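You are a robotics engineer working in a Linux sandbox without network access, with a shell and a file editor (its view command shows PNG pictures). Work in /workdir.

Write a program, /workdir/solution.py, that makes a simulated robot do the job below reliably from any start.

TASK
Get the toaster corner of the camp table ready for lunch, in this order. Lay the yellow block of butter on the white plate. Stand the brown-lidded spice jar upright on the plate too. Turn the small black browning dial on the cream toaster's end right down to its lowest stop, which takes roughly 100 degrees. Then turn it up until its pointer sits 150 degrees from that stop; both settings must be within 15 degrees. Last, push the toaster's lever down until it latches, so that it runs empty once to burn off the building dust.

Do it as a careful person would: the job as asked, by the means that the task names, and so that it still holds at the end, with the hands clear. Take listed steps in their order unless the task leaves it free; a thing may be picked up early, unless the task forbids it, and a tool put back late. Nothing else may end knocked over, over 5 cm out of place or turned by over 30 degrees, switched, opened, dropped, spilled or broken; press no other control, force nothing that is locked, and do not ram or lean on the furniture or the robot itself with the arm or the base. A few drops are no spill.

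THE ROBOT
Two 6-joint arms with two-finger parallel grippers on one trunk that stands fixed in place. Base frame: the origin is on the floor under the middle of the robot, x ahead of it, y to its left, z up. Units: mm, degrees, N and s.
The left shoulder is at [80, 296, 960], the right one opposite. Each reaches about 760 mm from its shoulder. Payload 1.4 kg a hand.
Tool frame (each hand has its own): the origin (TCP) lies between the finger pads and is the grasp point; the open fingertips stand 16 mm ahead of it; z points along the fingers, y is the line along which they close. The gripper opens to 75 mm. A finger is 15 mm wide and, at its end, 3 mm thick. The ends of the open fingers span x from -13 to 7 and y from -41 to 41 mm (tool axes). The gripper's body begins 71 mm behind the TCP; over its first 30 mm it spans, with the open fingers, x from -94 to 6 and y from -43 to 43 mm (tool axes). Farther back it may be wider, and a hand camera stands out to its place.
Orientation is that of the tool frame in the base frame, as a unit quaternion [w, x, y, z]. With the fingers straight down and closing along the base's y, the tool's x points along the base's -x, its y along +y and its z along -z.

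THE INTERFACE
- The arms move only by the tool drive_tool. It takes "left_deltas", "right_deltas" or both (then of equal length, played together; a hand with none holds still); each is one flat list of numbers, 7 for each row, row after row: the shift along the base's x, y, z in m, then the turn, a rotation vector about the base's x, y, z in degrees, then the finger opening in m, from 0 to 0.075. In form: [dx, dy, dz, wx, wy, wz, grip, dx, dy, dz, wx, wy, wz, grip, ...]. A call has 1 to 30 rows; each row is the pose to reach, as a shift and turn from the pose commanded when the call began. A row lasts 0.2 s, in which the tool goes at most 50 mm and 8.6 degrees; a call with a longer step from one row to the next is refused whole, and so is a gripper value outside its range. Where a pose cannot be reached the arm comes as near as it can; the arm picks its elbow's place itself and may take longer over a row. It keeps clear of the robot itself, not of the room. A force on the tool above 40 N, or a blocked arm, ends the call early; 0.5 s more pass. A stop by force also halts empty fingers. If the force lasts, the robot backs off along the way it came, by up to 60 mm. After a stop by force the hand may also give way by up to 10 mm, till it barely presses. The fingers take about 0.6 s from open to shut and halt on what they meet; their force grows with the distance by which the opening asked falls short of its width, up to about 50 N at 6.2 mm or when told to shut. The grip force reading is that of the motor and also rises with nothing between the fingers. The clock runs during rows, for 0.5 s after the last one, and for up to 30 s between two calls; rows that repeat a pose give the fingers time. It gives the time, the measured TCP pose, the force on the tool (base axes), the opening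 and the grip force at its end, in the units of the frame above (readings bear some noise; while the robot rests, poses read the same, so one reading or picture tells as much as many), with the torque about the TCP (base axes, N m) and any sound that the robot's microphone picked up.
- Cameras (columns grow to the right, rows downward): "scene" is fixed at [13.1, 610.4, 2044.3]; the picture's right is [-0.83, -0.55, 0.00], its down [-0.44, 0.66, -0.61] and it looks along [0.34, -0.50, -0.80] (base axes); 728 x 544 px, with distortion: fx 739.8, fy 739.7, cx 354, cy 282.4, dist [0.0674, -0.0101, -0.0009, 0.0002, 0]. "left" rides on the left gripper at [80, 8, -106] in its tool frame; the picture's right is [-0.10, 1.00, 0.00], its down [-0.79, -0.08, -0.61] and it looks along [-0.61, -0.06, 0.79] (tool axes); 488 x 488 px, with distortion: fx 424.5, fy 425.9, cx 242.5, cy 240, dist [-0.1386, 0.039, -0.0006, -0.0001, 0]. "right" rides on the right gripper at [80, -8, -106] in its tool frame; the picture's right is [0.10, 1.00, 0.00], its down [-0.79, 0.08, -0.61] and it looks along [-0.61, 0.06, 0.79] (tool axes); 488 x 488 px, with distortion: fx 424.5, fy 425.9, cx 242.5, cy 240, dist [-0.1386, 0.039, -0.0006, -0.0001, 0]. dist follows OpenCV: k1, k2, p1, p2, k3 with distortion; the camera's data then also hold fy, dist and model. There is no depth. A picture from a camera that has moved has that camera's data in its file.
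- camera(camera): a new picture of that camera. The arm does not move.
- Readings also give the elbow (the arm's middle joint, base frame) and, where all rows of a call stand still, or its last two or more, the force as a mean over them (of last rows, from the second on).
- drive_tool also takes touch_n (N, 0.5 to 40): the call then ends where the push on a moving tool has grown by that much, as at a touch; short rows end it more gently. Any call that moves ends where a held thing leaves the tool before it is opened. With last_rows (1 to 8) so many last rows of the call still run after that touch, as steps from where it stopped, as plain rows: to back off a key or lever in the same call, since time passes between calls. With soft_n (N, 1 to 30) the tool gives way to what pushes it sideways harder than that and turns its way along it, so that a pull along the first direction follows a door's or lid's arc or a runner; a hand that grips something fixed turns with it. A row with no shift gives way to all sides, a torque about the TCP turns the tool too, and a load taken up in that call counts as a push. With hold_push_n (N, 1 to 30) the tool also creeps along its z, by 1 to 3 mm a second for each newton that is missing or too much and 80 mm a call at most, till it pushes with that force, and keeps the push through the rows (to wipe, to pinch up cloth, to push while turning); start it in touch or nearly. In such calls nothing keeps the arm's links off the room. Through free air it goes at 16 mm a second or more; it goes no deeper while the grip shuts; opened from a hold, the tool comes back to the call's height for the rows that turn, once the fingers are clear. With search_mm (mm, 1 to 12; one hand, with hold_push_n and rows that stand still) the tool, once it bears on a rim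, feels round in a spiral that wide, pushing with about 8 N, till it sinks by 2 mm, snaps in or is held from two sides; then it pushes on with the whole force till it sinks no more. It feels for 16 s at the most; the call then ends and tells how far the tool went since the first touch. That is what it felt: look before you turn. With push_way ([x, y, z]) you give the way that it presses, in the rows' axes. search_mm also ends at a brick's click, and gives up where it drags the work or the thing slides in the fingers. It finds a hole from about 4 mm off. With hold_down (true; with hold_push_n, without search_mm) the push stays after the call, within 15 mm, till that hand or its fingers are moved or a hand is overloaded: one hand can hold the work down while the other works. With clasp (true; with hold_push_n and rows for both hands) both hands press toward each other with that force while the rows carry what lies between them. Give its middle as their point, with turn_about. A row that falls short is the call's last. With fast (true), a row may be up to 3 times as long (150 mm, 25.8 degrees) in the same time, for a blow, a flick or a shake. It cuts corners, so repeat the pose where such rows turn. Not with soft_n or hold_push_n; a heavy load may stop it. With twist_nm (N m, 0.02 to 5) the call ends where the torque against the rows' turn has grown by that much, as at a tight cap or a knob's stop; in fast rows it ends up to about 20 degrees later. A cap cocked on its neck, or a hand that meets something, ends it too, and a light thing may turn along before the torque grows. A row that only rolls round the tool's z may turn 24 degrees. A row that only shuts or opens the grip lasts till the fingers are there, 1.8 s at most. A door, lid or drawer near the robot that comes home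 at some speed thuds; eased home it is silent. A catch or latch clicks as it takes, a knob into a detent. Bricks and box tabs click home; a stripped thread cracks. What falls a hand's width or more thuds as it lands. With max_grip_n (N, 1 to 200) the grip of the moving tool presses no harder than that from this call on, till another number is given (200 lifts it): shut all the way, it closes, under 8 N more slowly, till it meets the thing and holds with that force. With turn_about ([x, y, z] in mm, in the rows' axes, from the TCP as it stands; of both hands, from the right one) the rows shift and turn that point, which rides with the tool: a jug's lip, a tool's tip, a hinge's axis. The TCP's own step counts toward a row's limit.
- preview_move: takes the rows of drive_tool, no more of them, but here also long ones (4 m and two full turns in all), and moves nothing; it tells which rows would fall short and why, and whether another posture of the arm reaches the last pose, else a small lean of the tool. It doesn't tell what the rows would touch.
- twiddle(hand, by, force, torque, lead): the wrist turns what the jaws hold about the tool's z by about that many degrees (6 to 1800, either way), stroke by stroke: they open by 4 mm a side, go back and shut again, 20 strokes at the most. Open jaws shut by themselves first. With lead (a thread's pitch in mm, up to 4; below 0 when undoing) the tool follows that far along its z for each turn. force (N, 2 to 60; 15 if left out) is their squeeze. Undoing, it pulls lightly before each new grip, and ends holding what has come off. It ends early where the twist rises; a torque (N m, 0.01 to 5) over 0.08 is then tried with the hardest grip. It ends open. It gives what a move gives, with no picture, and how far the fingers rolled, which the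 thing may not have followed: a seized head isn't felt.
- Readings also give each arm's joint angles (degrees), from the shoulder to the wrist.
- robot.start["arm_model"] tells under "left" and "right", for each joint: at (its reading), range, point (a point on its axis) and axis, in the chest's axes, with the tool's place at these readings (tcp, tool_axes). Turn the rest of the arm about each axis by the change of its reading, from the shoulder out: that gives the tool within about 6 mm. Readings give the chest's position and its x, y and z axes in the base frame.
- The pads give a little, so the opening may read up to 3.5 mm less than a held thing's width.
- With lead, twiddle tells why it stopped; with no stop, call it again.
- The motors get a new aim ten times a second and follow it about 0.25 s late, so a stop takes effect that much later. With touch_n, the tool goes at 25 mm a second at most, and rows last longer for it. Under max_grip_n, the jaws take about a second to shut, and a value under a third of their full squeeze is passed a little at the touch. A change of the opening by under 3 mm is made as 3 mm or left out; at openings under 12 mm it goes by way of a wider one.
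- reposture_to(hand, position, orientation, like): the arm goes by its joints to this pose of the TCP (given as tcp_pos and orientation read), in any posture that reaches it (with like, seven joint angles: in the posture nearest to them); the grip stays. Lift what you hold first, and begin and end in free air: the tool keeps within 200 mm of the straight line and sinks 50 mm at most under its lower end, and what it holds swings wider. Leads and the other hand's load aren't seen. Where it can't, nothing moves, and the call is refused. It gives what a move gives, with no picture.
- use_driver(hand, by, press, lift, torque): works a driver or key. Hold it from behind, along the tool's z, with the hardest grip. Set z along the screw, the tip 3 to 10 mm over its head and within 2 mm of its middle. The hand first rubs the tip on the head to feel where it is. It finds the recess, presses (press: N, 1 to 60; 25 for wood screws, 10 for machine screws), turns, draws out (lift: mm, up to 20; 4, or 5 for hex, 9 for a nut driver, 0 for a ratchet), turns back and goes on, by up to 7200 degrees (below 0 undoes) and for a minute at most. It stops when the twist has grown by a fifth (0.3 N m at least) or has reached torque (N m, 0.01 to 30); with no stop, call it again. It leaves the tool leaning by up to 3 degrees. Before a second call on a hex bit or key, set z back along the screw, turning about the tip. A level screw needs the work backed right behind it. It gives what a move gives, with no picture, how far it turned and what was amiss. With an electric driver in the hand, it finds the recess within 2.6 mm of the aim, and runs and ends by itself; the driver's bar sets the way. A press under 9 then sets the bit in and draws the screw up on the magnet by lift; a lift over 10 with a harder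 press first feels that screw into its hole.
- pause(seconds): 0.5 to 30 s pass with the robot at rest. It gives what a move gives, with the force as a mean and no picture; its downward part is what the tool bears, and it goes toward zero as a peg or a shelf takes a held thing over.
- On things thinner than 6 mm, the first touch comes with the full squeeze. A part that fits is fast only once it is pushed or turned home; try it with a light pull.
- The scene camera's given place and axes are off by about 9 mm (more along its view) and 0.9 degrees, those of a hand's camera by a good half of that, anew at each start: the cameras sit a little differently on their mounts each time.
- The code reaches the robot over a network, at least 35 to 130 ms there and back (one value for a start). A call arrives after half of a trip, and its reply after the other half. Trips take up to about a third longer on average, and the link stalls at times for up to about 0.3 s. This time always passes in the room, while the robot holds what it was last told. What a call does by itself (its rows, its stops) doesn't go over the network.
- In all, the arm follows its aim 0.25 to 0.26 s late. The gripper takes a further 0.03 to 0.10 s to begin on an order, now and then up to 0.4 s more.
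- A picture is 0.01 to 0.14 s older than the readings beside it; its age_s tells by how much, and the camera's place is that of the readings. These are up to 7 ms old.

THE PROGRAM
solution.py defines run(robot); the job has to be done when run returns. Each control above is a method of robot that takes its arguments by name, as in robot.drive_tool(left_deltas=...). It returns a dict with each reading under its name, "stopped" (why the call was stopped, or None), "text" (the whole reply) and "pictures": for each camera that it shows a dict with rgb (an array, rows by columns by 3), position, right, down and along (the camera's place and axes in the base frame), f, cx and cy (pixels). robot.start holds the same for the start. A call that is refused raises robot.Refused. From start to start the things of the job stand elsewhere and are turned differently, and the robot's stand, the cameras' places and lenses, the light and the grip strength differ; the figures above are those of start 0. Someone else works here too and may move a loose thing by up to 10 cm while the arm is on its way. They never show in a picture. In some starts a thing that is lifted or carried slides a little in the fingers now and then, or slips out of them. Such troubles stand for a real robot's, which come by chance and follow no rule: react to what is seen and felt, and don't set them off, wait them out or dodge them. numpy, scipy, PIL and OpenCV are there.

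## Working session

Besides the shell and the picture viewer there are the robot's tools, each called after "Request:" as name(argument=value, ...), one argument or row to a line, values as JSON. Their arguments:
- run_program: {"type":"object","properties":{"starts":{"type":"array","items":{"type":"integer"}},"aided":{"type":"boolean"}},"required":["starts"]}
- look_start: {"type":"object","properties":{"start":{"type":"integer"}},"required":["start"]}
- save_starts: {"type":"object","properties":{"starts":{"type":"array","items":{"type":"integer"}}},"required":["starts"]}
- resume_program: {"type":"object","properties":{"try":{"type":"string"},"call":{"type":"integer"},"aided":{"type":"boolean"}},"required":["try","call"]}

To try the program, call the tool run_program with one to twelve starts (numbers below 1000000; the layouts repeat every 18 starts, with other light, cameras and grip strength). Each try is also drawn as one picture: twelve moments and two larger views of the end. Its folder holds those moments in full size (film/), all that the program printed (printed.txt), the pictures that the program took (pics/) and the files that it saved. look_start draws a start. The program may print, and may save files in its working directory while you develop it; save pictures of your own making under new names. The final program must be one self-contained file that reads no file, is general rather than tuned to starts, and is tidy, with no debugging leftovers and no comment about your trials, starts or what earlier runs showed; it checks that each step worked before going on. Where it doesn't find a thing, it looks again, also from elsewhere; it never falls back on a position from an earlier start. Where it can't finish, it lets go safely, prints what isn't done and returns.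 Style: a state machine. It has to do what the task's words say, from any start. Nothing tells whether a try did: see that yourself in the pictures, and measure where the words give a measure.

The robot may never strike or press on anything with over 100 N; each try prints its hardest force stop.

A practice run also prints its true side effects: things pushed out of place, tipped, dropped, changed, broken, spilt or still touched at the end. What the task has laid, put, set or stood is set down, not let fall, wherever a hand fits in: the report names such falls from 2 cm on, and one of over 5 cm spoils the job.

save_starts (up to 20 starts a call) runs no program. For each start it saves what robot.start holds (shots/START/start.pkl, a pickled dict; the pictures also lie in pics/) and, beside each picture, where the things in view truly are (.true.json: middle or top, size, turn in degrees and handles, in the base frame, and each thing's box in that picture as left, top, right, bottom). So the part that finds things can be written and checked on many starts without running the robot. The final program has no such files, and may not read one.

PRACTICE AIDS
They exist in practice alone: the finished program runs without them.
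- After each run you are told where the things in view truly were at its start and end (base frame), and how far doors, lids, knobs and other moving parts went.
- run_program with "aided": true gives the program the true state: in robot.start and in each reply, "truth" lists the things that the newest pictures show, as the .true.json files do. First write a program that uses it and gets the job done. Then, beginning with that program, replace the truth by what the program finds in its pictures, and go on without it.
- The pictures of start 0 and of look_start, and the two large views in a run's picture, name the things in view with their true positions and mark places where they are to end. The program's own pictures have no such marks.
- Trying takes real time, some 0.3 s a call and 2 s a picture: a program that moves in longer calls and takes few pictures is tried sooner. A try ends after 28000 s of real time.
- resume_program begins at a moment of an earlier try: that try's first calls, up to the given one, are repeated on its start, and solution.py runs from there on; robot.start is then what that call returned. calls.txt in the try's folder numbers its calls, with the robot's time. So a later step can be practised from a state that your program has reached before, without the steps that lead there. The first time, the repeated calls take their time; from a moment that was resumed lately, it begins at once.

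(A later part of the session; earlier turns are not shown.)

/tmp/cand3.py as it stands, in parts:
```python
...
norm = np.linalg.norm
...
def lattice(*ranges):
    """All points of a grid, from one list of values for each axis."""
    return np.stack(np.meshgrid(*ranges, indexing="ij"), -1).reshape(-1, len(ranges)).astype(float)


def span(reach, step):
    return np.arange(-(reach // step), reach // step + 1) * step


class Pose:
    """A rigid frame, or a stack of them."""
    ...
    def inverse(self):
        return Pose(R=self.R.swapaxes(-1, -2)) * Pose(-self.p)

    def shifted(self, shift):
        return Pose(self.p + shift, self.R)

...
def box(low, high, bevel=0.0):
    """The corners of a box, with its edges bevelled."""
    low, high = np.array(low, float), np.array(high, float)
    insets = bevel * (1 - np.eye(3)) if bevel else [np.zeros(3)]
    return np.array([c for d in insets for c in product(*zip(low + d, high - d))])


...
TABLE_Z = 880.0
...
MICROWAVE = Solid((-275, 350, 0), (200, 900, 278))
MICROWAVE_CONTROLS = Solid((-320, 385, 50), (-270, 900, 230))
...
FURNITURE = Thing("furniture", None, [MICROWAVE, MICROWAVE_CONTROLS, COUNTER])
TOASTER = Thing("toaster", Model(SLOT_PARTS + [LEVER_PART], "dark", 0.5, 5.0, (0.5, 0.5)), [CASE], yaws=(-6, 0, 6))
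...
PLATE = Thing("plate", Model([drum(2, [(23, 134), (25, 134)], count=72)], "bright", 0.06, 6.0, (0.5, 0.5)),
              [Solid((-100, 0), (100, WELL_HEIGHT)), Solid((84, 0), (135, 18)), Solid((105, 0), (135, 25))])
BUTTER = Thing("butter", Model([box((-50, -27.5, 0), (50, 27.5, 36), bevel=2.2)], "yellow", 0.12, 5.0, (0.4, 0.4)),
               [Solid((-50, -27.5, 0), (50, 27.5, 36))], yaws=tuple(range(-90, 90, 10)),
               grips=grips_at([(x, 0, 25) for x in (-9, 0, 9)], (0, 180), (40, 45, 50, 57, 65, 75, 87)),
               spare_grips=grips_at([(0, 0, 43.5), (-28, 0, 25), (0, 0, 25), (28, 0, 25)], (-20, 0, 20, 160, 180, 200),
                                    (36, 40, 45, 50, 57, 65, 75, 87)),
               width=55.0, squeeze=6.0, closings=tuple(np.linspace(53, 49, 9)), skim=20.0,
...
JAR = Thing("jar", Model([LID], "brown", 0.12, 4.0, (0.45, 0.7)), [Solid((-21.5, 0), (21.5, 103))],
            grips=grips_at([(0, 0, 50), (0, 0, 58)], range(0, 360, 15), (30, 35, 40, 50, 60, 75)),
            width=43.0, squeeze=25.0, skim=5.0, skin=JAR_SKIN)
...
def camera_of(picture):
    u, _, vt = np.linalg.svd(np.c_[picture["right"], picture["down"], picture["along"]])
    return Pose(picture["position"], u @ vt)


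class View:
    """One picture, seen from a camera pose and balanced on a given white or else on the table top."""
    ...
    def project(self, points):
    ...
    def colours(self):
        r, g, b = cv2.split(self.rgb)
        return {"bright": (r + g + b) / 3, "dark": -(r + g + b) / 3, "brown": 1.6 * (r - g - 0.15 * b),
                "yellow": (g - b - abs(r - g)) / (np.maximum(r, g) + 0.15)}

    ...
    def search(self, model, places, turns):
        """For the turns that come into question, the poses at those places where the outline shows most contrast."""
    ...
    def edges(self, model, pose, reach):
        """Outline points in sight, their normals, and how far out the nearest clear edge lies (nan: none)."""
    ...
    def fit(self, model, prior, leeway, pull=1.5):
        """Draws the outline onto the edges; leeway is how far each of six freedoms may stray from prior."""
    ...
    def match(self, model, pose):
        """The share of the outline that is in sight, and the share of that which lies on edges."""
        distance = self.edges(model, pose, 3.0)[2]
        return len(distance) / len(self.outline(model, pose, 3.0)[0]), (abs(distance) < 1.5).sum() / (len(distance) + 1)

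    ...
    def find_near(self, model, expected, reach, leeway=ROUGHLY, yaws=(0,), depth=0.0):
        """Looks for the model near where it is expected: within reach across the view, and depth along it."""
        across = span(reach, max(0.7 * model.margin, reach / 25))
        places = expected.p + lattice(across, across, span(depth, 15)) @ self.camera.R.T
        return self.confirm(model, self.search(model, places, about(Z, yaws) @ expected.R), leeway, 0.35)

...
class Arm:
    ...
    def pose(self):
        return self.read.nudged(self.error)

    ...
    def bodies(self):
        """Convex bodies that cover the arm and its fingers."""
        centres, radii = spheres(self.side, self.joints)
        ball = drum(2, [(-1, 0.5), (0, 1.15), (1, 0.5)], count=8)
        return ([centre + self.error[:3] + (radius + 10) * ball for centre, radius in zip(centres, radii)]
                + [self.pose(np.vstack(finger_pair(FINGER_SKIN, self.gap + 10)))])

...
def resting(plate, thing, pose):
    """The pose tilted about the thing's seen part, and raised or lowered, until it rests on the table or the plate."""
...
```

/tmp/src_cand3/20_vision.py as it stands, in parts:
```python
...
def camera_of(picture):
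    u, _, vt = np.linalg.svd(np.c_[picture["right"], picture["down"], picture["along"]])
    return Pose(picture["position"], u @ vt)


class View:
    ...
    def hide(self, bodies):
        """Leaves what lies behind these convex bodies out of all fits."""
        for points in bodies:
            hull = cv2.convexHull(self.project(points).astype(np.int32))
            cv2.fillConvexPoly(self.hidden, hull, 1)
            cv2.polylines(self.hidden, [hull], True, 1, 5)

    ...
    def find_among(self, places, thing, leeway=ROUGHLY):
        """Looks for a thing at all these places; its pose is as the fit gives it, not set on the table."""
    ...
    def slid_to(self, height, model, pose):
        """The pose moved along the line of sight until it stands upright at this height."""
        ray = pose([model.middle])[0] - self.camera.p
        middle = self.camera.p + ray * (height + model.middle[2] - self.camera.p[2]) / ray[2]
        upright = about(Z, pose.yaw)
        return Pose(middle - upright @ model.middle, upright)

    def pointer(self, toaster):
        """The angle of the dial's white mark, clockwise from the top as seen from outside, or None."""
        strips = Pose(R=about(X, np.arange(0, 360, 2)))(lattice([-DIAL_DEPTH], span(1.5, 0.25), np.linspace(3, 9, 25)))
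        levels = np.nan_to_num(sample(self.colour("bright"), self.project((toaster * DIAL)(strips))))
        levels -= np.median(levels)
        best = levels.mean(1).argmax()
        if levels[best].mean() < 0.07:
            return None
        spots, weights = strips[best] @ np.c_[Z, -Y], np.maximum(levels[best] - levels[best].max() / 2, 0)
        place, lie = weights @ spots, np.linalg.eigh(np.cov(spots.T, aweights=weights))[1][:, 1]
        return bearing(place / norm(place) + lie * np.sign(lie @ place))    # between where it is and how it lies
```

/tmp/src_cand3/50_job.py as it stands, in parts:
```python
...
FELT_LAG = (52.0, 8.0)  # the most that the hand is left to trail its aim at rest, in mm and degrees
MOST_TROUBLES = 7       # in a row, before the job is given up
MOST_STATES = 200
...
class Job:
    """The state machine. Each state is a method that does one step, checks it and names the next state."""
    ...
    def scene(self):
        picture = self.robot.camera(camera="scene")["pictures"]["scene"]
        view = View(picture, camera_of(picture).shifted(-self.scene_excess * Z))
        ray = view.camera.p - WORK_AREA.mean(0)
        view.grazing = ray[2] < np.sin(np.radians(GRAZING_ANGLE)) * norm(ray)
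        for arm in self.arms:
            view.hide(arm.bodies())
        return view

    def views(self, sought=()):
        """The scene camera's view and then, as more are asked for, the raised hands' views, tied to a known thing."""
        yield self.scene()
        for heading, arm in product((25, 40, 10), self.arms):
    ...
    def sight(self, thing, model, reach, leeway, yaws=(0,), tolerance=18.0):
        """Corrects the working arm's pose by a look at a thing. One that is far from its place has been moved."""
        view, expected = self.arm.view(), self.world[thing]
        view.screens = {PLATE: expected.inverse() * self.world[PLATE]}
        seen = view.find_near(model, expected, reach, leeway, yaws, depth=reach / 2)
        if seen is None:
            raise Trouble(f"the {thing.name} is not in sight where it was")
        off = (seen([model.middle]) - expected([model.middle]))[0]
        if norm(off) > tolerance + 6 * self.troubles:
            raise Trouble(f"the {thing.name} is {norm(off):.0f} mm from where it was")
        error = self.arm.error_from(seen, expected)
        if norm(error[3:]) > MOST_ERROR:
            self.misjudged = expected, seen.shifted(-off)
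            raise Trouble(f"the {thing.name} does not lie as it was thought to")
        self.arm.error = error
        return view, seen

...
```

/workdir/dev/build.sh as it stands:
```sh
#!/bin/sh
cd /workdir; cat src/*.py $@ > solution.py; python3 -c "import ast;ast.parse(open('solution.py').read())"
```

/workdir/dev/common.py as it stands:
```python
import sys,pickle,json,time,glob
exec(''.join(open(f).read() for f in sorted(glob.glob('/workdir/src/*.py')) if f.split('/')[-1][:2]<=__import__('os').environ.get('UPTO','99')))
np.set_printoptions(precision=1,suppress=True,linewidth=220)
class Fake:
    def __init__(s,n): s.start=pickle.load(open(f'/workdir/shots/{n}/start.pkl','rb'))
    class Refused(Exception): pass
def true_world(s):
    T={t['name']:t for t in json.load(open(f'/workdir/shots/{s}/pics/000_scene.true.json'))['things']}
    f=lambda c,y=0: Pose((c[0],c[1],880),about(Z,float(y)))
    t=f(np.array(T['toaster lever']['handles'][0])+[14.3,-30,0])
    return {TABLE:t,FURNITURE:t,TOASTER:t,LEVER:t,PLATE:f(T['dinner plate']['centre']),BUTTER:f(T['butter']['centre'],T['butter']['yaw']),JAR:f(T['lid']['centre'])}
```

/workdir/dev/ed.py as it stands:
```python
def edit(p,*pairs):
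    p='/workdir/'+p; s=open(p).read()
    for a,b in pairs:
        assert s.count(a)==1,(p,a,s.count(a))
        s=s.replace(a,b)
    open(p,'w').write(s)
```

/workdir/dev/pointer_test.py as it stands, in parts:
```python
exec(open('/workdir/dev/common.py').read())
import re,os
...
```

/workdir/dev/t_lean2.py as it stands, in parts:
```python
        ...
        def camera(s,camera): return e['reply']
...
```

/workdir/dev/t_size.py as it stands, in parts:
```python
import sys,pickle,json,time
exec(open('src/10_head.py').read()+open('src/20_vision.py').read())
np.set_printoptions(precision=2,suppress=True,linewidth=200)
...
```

View /tmp/o.png

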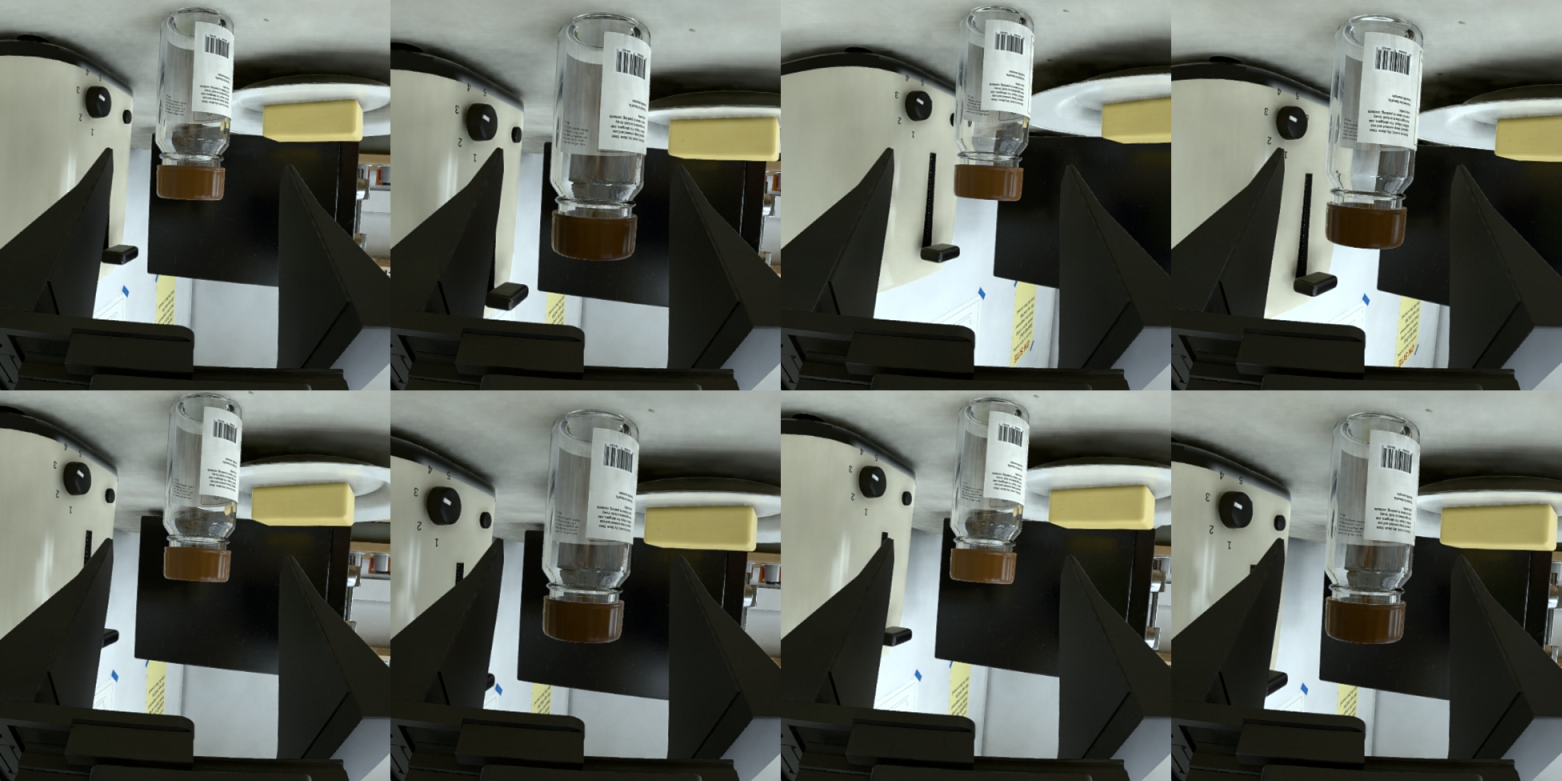

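```bash
cd /workdir && cat > dev/pics.py <<'E'
exec(open('/workdir/dev/common.py').read())
def load(run,name):
    j=json.load(open(f'/workdir/runs/{run}/pics/{name}.json')); j['rgb']=cv2.imread(f'/workdir/runs/{run}/pics/{name}.png')[...,::-1].copy(); return j
def draw(v,pic,model,pose,S=2):
    im=cv2.resize(np.ascontiguousarray(pic['rgb']),None,fx=S,fy=S,interpolation=cv2.INTER_CUBIC)
    for c in cv2.findContours(cv2.resize(v.hidden,None,fx=S,fy=S),cv2.RETR_LIST,cv2.CHAIN_APPROX_SIMPLE)[0]: cv2.polylines(im,[c],True,(0,0,255),1)
    if pose:
        pts,n,d=v.edges(model,pose,3.0)
        for q,dd in zip(v.project(pose(pts)),d): cv2.circle(im,tuple(((q+0.5)*S).astype(int)),1,(0,255,0) if abs(dd)<1.5 else (255,0,0),-1)
    return im[...,::-1]
E
cat > /tmp/j1.py <<'E'
exec(open('/workdir/dev/pics.py').read())
run='062_start1091'; p=load(run,'009_right'); white=View(p,camera_of(p)).white; print(white)
T=[];leeway=(20, 20, 12, 0.3, 0.3, 0.1)
for a,b in ((93,96),(108,112),(138,141),(160,163)):
    p=load(run,f'{a:03d}_right'); v=View(p,camera_of(p),white)
    e=Pose(v.camera.p+v.camera.R@[0,-10,225]-JAR.model.middle)
    s=v.find_near(JAR.model,e,45,leeway,depth=22); print(a,s.p,np.round(v.match(JAR.model,s),2).tolist())
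    p=load(run,f'{b:03d}_right'); v=View(p,camera_of(p),white)
    s2=v.find_near(JAR.model,s,12,leeway,depth=6); print(b,s2 and (s2.p,np.round(v.match(JAR.model,s2),2).tolist(),norm(s2.p-s.p)))
    c=v.project(s([JAR.model.middle]))[0].astype(int); im=draw(v,p,JAR.model,s2)[2*c[1]-120:2*c[1]+120,2*c[0]-160:2*c[0]+160]
    m=cv2.resize((v.colours['brown']*500+30).clip(0,255).astype(np.uint8),None,fx=2,fy=2)[2*c[1]-120:2*c[1]+120,2*c[0]-160:2*c[0]+160]
    print('  brown row',np.round(v.colours['brown'][c[1],c[0]-60:c[0]+60:5],2).tolist())
    T.append(np.vstack([im,cv2.cvtColor(m,cv2.COLOR_GRAY2BGR)]))
cv2.imwrite('/tmp/o.png',np.hstack(T))
E
python3 /tmp/j1.py
```

```text
[205.4 215.8 207. ]
93 [583.2  -8.5 890.6] [1.0, 0.68]
96 (array([582.5,  10. , 896.5]), [1.0, 0.61], np.float64(19.39470258147222))
  brown row [-0.3199999928474426, -0.3199999928474426, -0.10000000149011612, -0.05000000074505806, -0.03999999910593033, -0.029999999329447746, 0.05999999865889549, 0.07000000029802322, 0.07000000029802322, 0.10999999940395355, 0.10999999940395355, 0.11999999731779099, 0.11999999731779099, 0.11999999731779099, 0.12999999523162842, 0.12999999523162842, 0.12999999523162842, 0.12999999523162842, 0.12999999523162842, 0.12999999523162842, 0.12999999523162842, 0.14000000059604645, 0.14000000059604645, 0.10999999940395355]
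108 [608.4  41.6 897.7] [1.0, 0.6]
112 (array([586.1,   3.1, 895.6]), [1.0, 0.66], np.float64(44.493811831239846))
  brown row [-0.12999999523162842, -0.18000000715255737, -0.1899999976158142, -0.20000000298023224, -0.10000000149011612, 0.05999999865889549, 0.09000000357627869, 0.09000000357627869, 0.12999999523162842, 0.12999999523162842, 0.14000000059604645, 0.14000000059604645, 0.12999999523162842, 0.14000000059604645, 0.12999999523162842, 0.14000000059604645, 0.15000000596046448, 0.15000000596046448, 0.1599999964237213, 0.17000000178813934, 0.17000000178813934, 0.10999999940395355, 0.019999999552965164, 0.14000000059604645]
138 [563.3   1.5 891. ] [1.0, 0.9]
141 (array([572. ,  34.3, 898.3]), [1.0, 0.75], np.float64(34.644106050218))
  brown row [-0.05000000074505806, -0.03999999910593033, -0.029999999329447746, 0.05999999865889549, 0.07999999821186066, 0.07000000029802322, 0.10000000149011612, 0.10000000149011612, 0.11999999731779099, 0.11999999731779099, 0.11999999731779099, 0.11999999731779099, 0.11999999731779099, 0.11999999731779099, 0.12999999523162842, 0.12999999523162842, 0.12999999523162842, 0.14000000059604645, 0.15000000596046448, -0.029999999329447746, -0.029999999329447746, -0.009999999776482582, 0.0, -0.0]
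160 [562.3   1.3 891.3] [1.0, 0.92]
163 (array([573.9,  24.9, 897. ]), [1.0, 0.55], np.float64(26.94681318770195))
  brown row [-0.3199999928474426, -0.30000001192092896, -0.05000000074505806, 0.029999999329447746, 0.09000000357627869, 0.09000000357627869, 0.09000000357627869, 0.10000000149011612, 0.12999999523162842, 0.12999999523162842, 0.11999999731779099, 0.11999999731779099, 0.12999999523162842, 0.12999999523162842, 0.12999999523162842, 0.12999999523162842, 0.1599999964237213, 0.1599999964237213, 0.09000000357627869, 0.019999999552965164, -0.029999999329447746, 0.029999999329447746, 0.019999999552965164, -0.019999999552965164]
```

View /tmp/o.png

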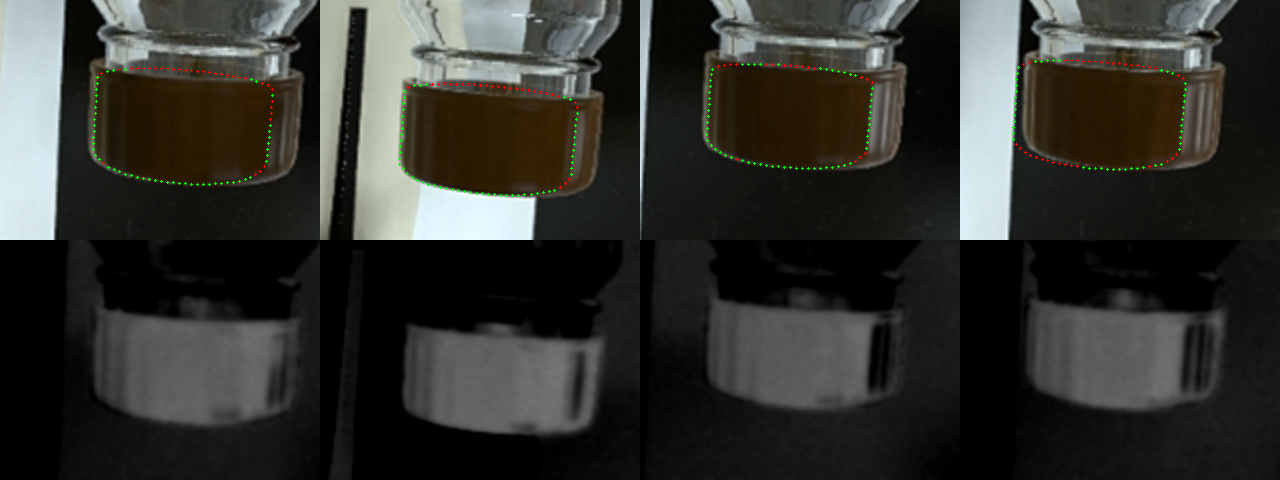

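```bash
cd /workdir && cat > /tmp/j2.py <<'E'
exec(open('/workdir/dev/pics.py').read())
run='062_start1091'; p=load(run,'009_right'); white=View(p,camera_of(p)).white
leeway=(20, 20, 12, 0.3, 0.3, 0.1); M=JAR.model
for n,d0 in ((93,205),(96,165),(108,205),(112,165),(138,205),(141,165),(160,205),(163,165),(181,205),(184,165)):
    p=load(run,f'{n:03d}_right'); v=View(p,camera_of(p),white); print(n)
    for d in range(d0-24,d0+45,8):
        e=Pose(v.camera.p+v.camera.R@[0,0,d]-M.middle); across=span(45,2.8)
        r,=v.search(M,e.p+lattice(across,across,[0])@v.camera.R.T,[e.R]); out=[]
        for pull in (1.5,0.4):
            f=v.fit(M,r,leeway,pull); out.append('%4.0f m%.2f'%((f([M.middle])[0]-v.camera.p)@v.camera.R[:,2],v.match(M,f)[1]))
        print('   ',d,*out,end='')
    print()
E
python3 /tmp/j2.py
```

```text
93
    181  200 m0.70  188 m0.67    189  200 m0.70  188 m0.67    197  191 m0.90  191 m0.90    205  200 m0.67  191 m0.90    213  200 m0.67  201 m0.67    221  200 m0.67  201 m0.67    229  200 m0.68  201 m0.67    237  200 m0.68  231 m0.62    245  201 m0.68  231 m0.62
96
    141  150 m0.49  143 m0.31    149  150 m0.49  143 m0.38    157  150 m0.49  180 m0.62    165  170 m0.60  169 m0.60    173  181 m0.62  181 m0.62    181  181 m0.62  190 m0.55    189  181 m0.62  190 m0.55    197  183 m0.63  192 m0.63    205  183 m0.62  193 m0.62
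108
    181  188 m0.93  188 m0.93    189  188 m0.93  188 m0.93    197  188 m0.93  188 m0.93    205  188 m0.93  188 m0.93    213  188 m0.93  189 m0.65    221  188 m0.94  225 m0.62    229  225 m0.62  252 m0.61    237  252 m0.61  253 m0.44    245  253 m0.61  253 m0.40
112
    141  164 m0.60  145 m0.29    149  164 m0.60  163 m0.62    157  164 m0.60  173 m0.67    165  182 m0.66  184 m0.67    173  183 m0.66  182 m0.66    181  164 m0.61  173 m0.60    189  183 m0.66  193 m0.67    197  183 m0.66  193 m0.67    205  183 m0.66  184 m0.68
138
    181  195 m0.90  195 m0.90    189  195 m0.90  195 m0.90    197  195 m0.90  195 m0.88    205  196 m0.90  195 m0.88    213  234 m0.63  196 m0.88    221  235 m0.63  219 m0.57    229  235 m0.63  235 m0.63    237  235 m0.63  238 m0.50    245  235 m0.63  239 m0.58
141
    141  142 m0.36  136 m0.27    149  142 m0.36  141 m0.41    157  142 m0.36  196 m0.75    165  196 m0.74  165 m0.57    173  196 m0.75  196 m0.74    181  196 m0.75  196 m0.75    189  196 m0.75  196 m0.75    197  196 m0.75  196 m0.75    205  196 m0.76  196 m0.76
160
    181  198 m0.91  198 m0.92    189  170 m0.61  198 m0.91    197  198 m0.91  198 m0.91    205  198 m0.91  198 m0.91    213  198 m0.91  198 m0.92    221  198 m0.91  198 m0.91    229  204 m0.64  223 m0.46    237  204 m0.64  247 m0.61    245  247 m0.61  248 m0.61
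163
    141  156 m0.49  123 m0.28    149  159 m0.57  141 m0.22    157  188 m0.54  174 m0.52    165  188 m0.53  163 m0.40    173  189 m0.55  189 m0.47    181  189 m0.55  188 m0.54    189  189 m0.55  188 m0.51    197  189 m0.55  185 m0.63    205  189 m0.54  212 m0.70
181
    181  199 m0.91  199 m0.91    189  199 m0.91  199 m0.91    197  199 m0.91  199 m0.91    205  199 m0.91  199 m0.91    213  199 m0.92  199 m0.91    221  199 m0.90  199 m0.90    229  245 m0.63  199 m0.91    237  245 m0.61  247 m0.58    245  245 m0.61  247 m0.58
184
    141  168 m0.48  157 m0.56    149  168 m0.48  157 m0.56    157  168 m0.48  157 m0.56    165  168 m0.48  168 m0.47    173  168 m0.48  183 m0.66    181  168 m0.47  200 m0.77    189  168 m0.47  200 m0.77    197  200 m0.77  200 m0.77    205  200 m0.77  200 m0.77
```

```bash
cd /workdir && cat > /tmp/j3.py <<'E'
import re,glob,os,numpy as np
rows=[]
for d in sorted(glob.glob('/workdir/runs/04[3-9]*')+glob.glob('/workdir/runs/05*')+glob.glob('/workdir/runs/06*')):
    if not os.path.exists(d+'/notes.txt'): continue
    N=open(d+'/notes.txt').read().splitlines(); cur=None;k=0
    for i,l in enumerate(N):
        if '==' in l: cur=l; k=0
        if cur and 'PICK jar' in cur and 'locate brown' in l:
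            k+=1; m=re.search(r', \[([\d.]+), ([\d.]+)\]\)',l); c=re.search(r'by \[([^\]]*)\]',N[i+1])
            v=np.array(c.group(1).split(),float)[:3] if c else None
            rows.append((k,m and float(m.group(2)),v,d[-13:],l.split(']')[0], '' if c else N[i+1][-50:]))
for k in (1,2):
    R=[r for r in rows if r[0]==k]; print('look',k,len(R))
    for lo,hi in ((0,.6),(.6,.7),(.7,.8),(.8,.9),(.9,1.1)):
        S=[np.linalg.norm(r[2][:2]) for r in R if r[1] and lo<=r[1]<hi and r[2] is not None]
        if S: print('  match',lo,hi,len(S),'horizontal corr: median %.1f max %.1f'%(np.median(S),max(S)))
    for r in R:
        if r[2] is None or r[1]<0.8: print('   ',r[1:])
E
python3 /tmp/j3.py
```

```text
look 1 74
  match 0.6 0.7 1 horizontal corr: median 7.4 max 7.4
  match 0.7 0.8 3 horizontal corr: median 7.0 max 7.1
  match 0.8 0.9 12 horizontal corr: median 5.3 max 12.1
  match 0.9 1.1 57 horizontal corr: median 7.4 max 18.4
    (0.94, None, '047_start1016', '[103', 'TROUBLE in pick the jar is 20 mm from where it was')
    (0.6, array([7.3, 1. , 8.4]), '053_start1048', '[48', '')
    (0.74, array([-2.6, -6.5,  0.1]), '053_start1048', '[60', '')
    (0.76, array([ 6.7, -2.2,  1.5]), '053_start1055', '[81', '')
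    (0.77, array([-0.3,  1.2,  1.5]), '054_start1067', '[50', '')
look 2 73
  match 0 0.6 4 horizontal corr: median 3.4 max 8.1
  match 0.6 0.7 8 horizontal corr: median 2.6 max 5.9
  match 0.7 0.8 17 horizontal corr: median 4.2 max 6.8
  match 0.8 0.9 23 horizontal corr: median 3.6 max 6.0
  match 0.9 1.1 19 horizontal corr: median 2.9 max 6.1
    (0.72, array([-0.7, -4.3,  1.4]), '043_start1002', '[103', '')
    (0.77, array([-3.4, -0.8, -0.4]), '043_start1011', '[88', '')
    (0.78, array([-1.6, -2.8,  0.5]), '044_start1013', '[61', '')
    (0.78, array([-1.3, -2.1, -0.3]), '044_start1015', '[86', '')
    (0.76, array([-1.8, -4.2, -1.1]), '044_start1017', '[62', '')
    (0.72, array([-0.4, -4.2,  1.7]), '044_start1020', '[58', '')
    (0.67, array([-4.4, -2.6, -0.1]), '044_start1021', '[58', '')
    (0.7, array([-0.1, -2.4,  1.2]), '044_start1022', '[69', '')
    (0.69, array([-1.4, -1.7,  0. ]), '044_start1023', '[54', '')
    (0.78, array([-3.8, -2. , -1.2]), '048_start1025', '[111', '')
    (0.74, array([-5.3, -0.4,  1. ]), '048_start1027', '[89', '')
    (0.72, array([-3.4,  0. , -0.8]), '048_start1029', '[71', '')
    (0.67, array([-2.9, -0.9,  0.1]), '048_start1030', '[66', '')
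    (0.75, array([-1.7, -2.5,  0.3]), '048_start1033', '[86', '')
    (0.75, array([-6.6, -1.6, -1.5]), '052_start1047', '[53', '')
    (0.63, None, '053_start1048', '[51', 'TROUBLE in pick the jar is 13 mm from where it was')
    (0.54, array([-5.7, -5.8, -0.6]), '053_start1048', '[63', '')
    (0.7, array([ 1.5, -4.6,  2.3]), '053_start1056', '[55', '')
    (0.73, array([-4.1, -3.5, -0.4]), '053_start1057', '[53', '')
    (0.63, array([-1.1, -1.9,  0.7]), '053_start1058', '[52', '')
    (0.7, array([-2.6,  1. , -0.4]), '054_start1061', '[68', '')
    (0.52, array([-1.4,  4. , -0.6]), '054_start1061', '[97', '')
    (0.46, array([0.6, 0.1, 0.9]), '054_start1063', '[120', '')
    (0.69, array([0.5, 2.1, 2.4]), '054_start1066', '[51', '')
    (0.63, array([5.6, 1.7, 1.5]), '054_start1067', '[53', '')
    (0.7, array([-3.2, -3.4,  0.1]), '054_start1069', '[53', '')
    (0.67, array([-5.3, -0.1, -2. ]), '054_start1071', '[53', '')
    (0.62, None, '059_start1076', '[111', 'TROUBLE in pick the jar is 15 mm from where it was')
    (0.5, array([ 2.5,  0.4, -1.4]), '059_start1076', '[123', '')
    (0.69, array([-0.1,  1.1,  1. ]), '061_start1072', '[114', '')
    (0.79, array([3.6, 0.4, 2.4]), '061_start1076', '[180', '')
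```

```bash
cd /workdir && python3 - <<'E'
exec(open('dev/ed.py').read())
edit('src/50_job.py',
("""        for arm in self.arms:
            view.hide(arm.bodies())
        return view
""","""        for arm in self.arms:
            view.hide(arm.bodies())
        corner = self.world.get(FURNITURE)
        if corner and corner.inverse()(view.camera.p[None])[0, 1] > MICROWAVE.low[1]:   # it looks over the microwave
            view.hide(corner(box(solid.low, solid.high)) for solid in (MICROWAVE, MICROWAVE_CONTROLS))
        return view
"""),
("""        off = (seen([model.middle]) - expected([model.middle]))[0]
        if norm(off) > tolerance + 6 * self.troubles:
""","""        if thing is JAR and view.match(model, seen)[1] < 0.8:   # a glint can make the lid seem smaller and farther
            seen = view.drawn_within(norm(expected([model.middle]) - view.camera.p) + 6, model, seen)
        off = (seen([model.middle]) - expected([model.middle]))[0]
        if thing is BUTTER and norm(off) > tolerance + MORE_TOLERANCE:
            self.misjudged = expected, resting(self.world[PLATE], thing, seen)
        if norm(off) > tolerance + min(6 * self.troubles, MORE_TOLERANCE):
"""),
("""MOST_TROUBLES = 7 ""","""MORE_TOLERANCE = 18.0   # what a repeated look may put down to the arm's readings, beyond the usual
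MOST_TROUBLES = 7 """))
edit('src/20_vision.py',
("""    def pointer(self, toaster):""","""    def drawn_within(self, distance, model, pose):
        \"\"\"The pose moved along the line of sight until it is no farther off than this.\"\"\"
        ray = pose([model.middle])[0] - self.camera.p
        return pose.shifted(min(distance / norm(ray) - 1, 0) * ray)

    def pointer(self, toaster):"""))
E
cat > /tmp/m1.py <<'E'
exec(open('/workdir/dev/pics.py').read())
class R:
    class Refused(Exception): pass
    def __init__(s,start,pic): s.start=start; s.pic=pic
    def camera(s,camera): return {'pictures':{'scene':s.pic}}
tiles=[]; seen_cams=[]
for d in sorted(glob.glob('/workdir/runs/0[4-6]*_start*'))[::-1]:
    run=d.split('/')[-1]; names=sorted(f.split('/')[-1][:-4] for f in glob.glob(d+'/pics/*_scene.png'))
    if len(names)<8: continue
    p=load(run,names[-1])
    if p['position'][1]<650 or any(norm(np.array(p['position'])-c)<60 for c in seen_cams): continue
    seen_cams.append(np.array(p['position']))
    job=Job(R(Fake(0).start,p)); job.arms=[]
    view=job.scene(); s=view.find_among(job.places,TOASTER,(40,40,40,.7,.7,5))
    if s is None: print(run,'no toaster'); continue
    job.scene_excess+=s.p[2]-TABLE_Z; view=job.scene(); t=view.slid_to(TABLE_Z,TOASTER.model,view.find_among(job.places,TOASTER))
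    job.world[FURNITURE]=t; view=job.scene(); pl=view.find_among(job.places,PLATE); b=view.find_among(job.places,BUTTER); j=view.find_among(job.places,JAR)
    print(run,p['position'],'plate',pl and (pl.p,np.round(view.match(PLATE.model,pl),2).tolist()),'butter',b and (b.p,round(float(b.yaw)),np.round(view.match(BUTTER.model,b),2).tolist()),'jar',j and j.p)
    im=draw(view,p,BUTTER.model,b); c=(2*view.project(t([[-170,190,0]]))[0]).astype(int); im=np.pad(im,((300,300),(300,300),(0,0)))[c[1]+300-190:c[1]+300+190,c[0]+300-190:c[0]+300+190]
    tiles.append(cv2.putText(im.copy(),run[4:],(4,20),0,0.6,(255,0,255),2))
while len(tiles)%4: tiles.append(tiles[0]*0)
cv2.imwrite('/tmp/o.png',np.vstack([np.hstack(tiles[i:i+4]) for i in range(0,min(len(tiles),16),4)]))
E
python3 /tmp/m1.py
```

```text
062_start1090 [129.3, 901.2, 1805.6] plate (array([463.6, 150.2, 883.7]), [0.55, 0.99]) butter None jar [ 541.2 -201.9  881.1]
062_start1087 [151.0, 685.2, 2027.6] plate (array([558.1,  90.5, 876.5]), [0.67, 0.99]) butter (array([544. , 108.8, 877. ]), 40, [0.63, 0.97]) jar [590.8  68.6 881.4]
061_start1065 [-110.9, 730.9, 1925.1] plate (array([563.1, 237. , 881. ]), [0.65, 0.99]) butter (array([582.3, 259.6, 884.4]), -20, [0.59, 0.97]) jar [564.6 188.1 881.3]
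058_start1073 [307.9, 697.4, 2087.9] plate (array([481.4, 176.3, 882.3]), [0.79, 0.98]) butter (array([470.7, 189.6, 875.8]), 31, [1.0, 0.98]) jar [506.  128.7 881.7]
053_start1055 [365.8, 668.4, 1647.0] plate (array([504. , 182.4, 875.9]), [0.58, 0.99]) butter (array([483.4, 196.5, 881.3]), 50, [0.77, 0.99]) jar [537.5 160.7 886.7]
052_start1011 [-0.9, 728.5, 2006.9] plate (array([549.8, 236.6, 882.4]), [0.67, 0.99]) butter (array([548.4, 256.8, 882. ]), 10, [0.69, 0.95]) jar [562.6 192.5 881.5]
050_start1044 [-307.4, 837.7, 2239.5] plate (array([477.9, 189.6, 881.5]), [0.64, 0.89]) butter (array([480.8, 213.5, 880. ]), 11, [0.53, 0.96]) jar [498.6 146.5 880. ]
044_start1019 [542.3, 709.2, 1610.6] plate None butter None jar [477.5 132.8 886. ]
```

View /tmp/o.png

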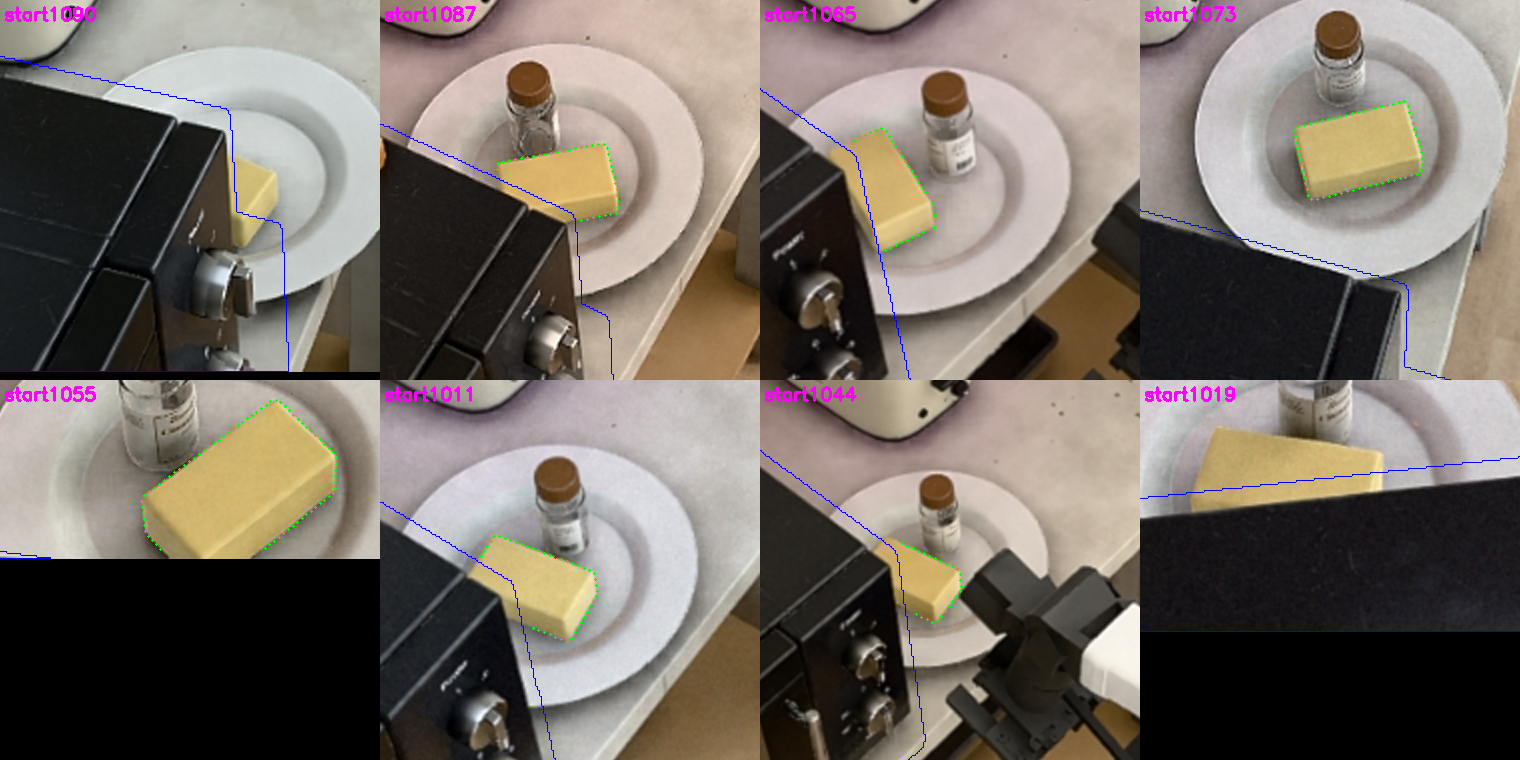

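```bash
cd /workdir && dev/build.sh dev/rec0.py
```

```text
(no output)
```

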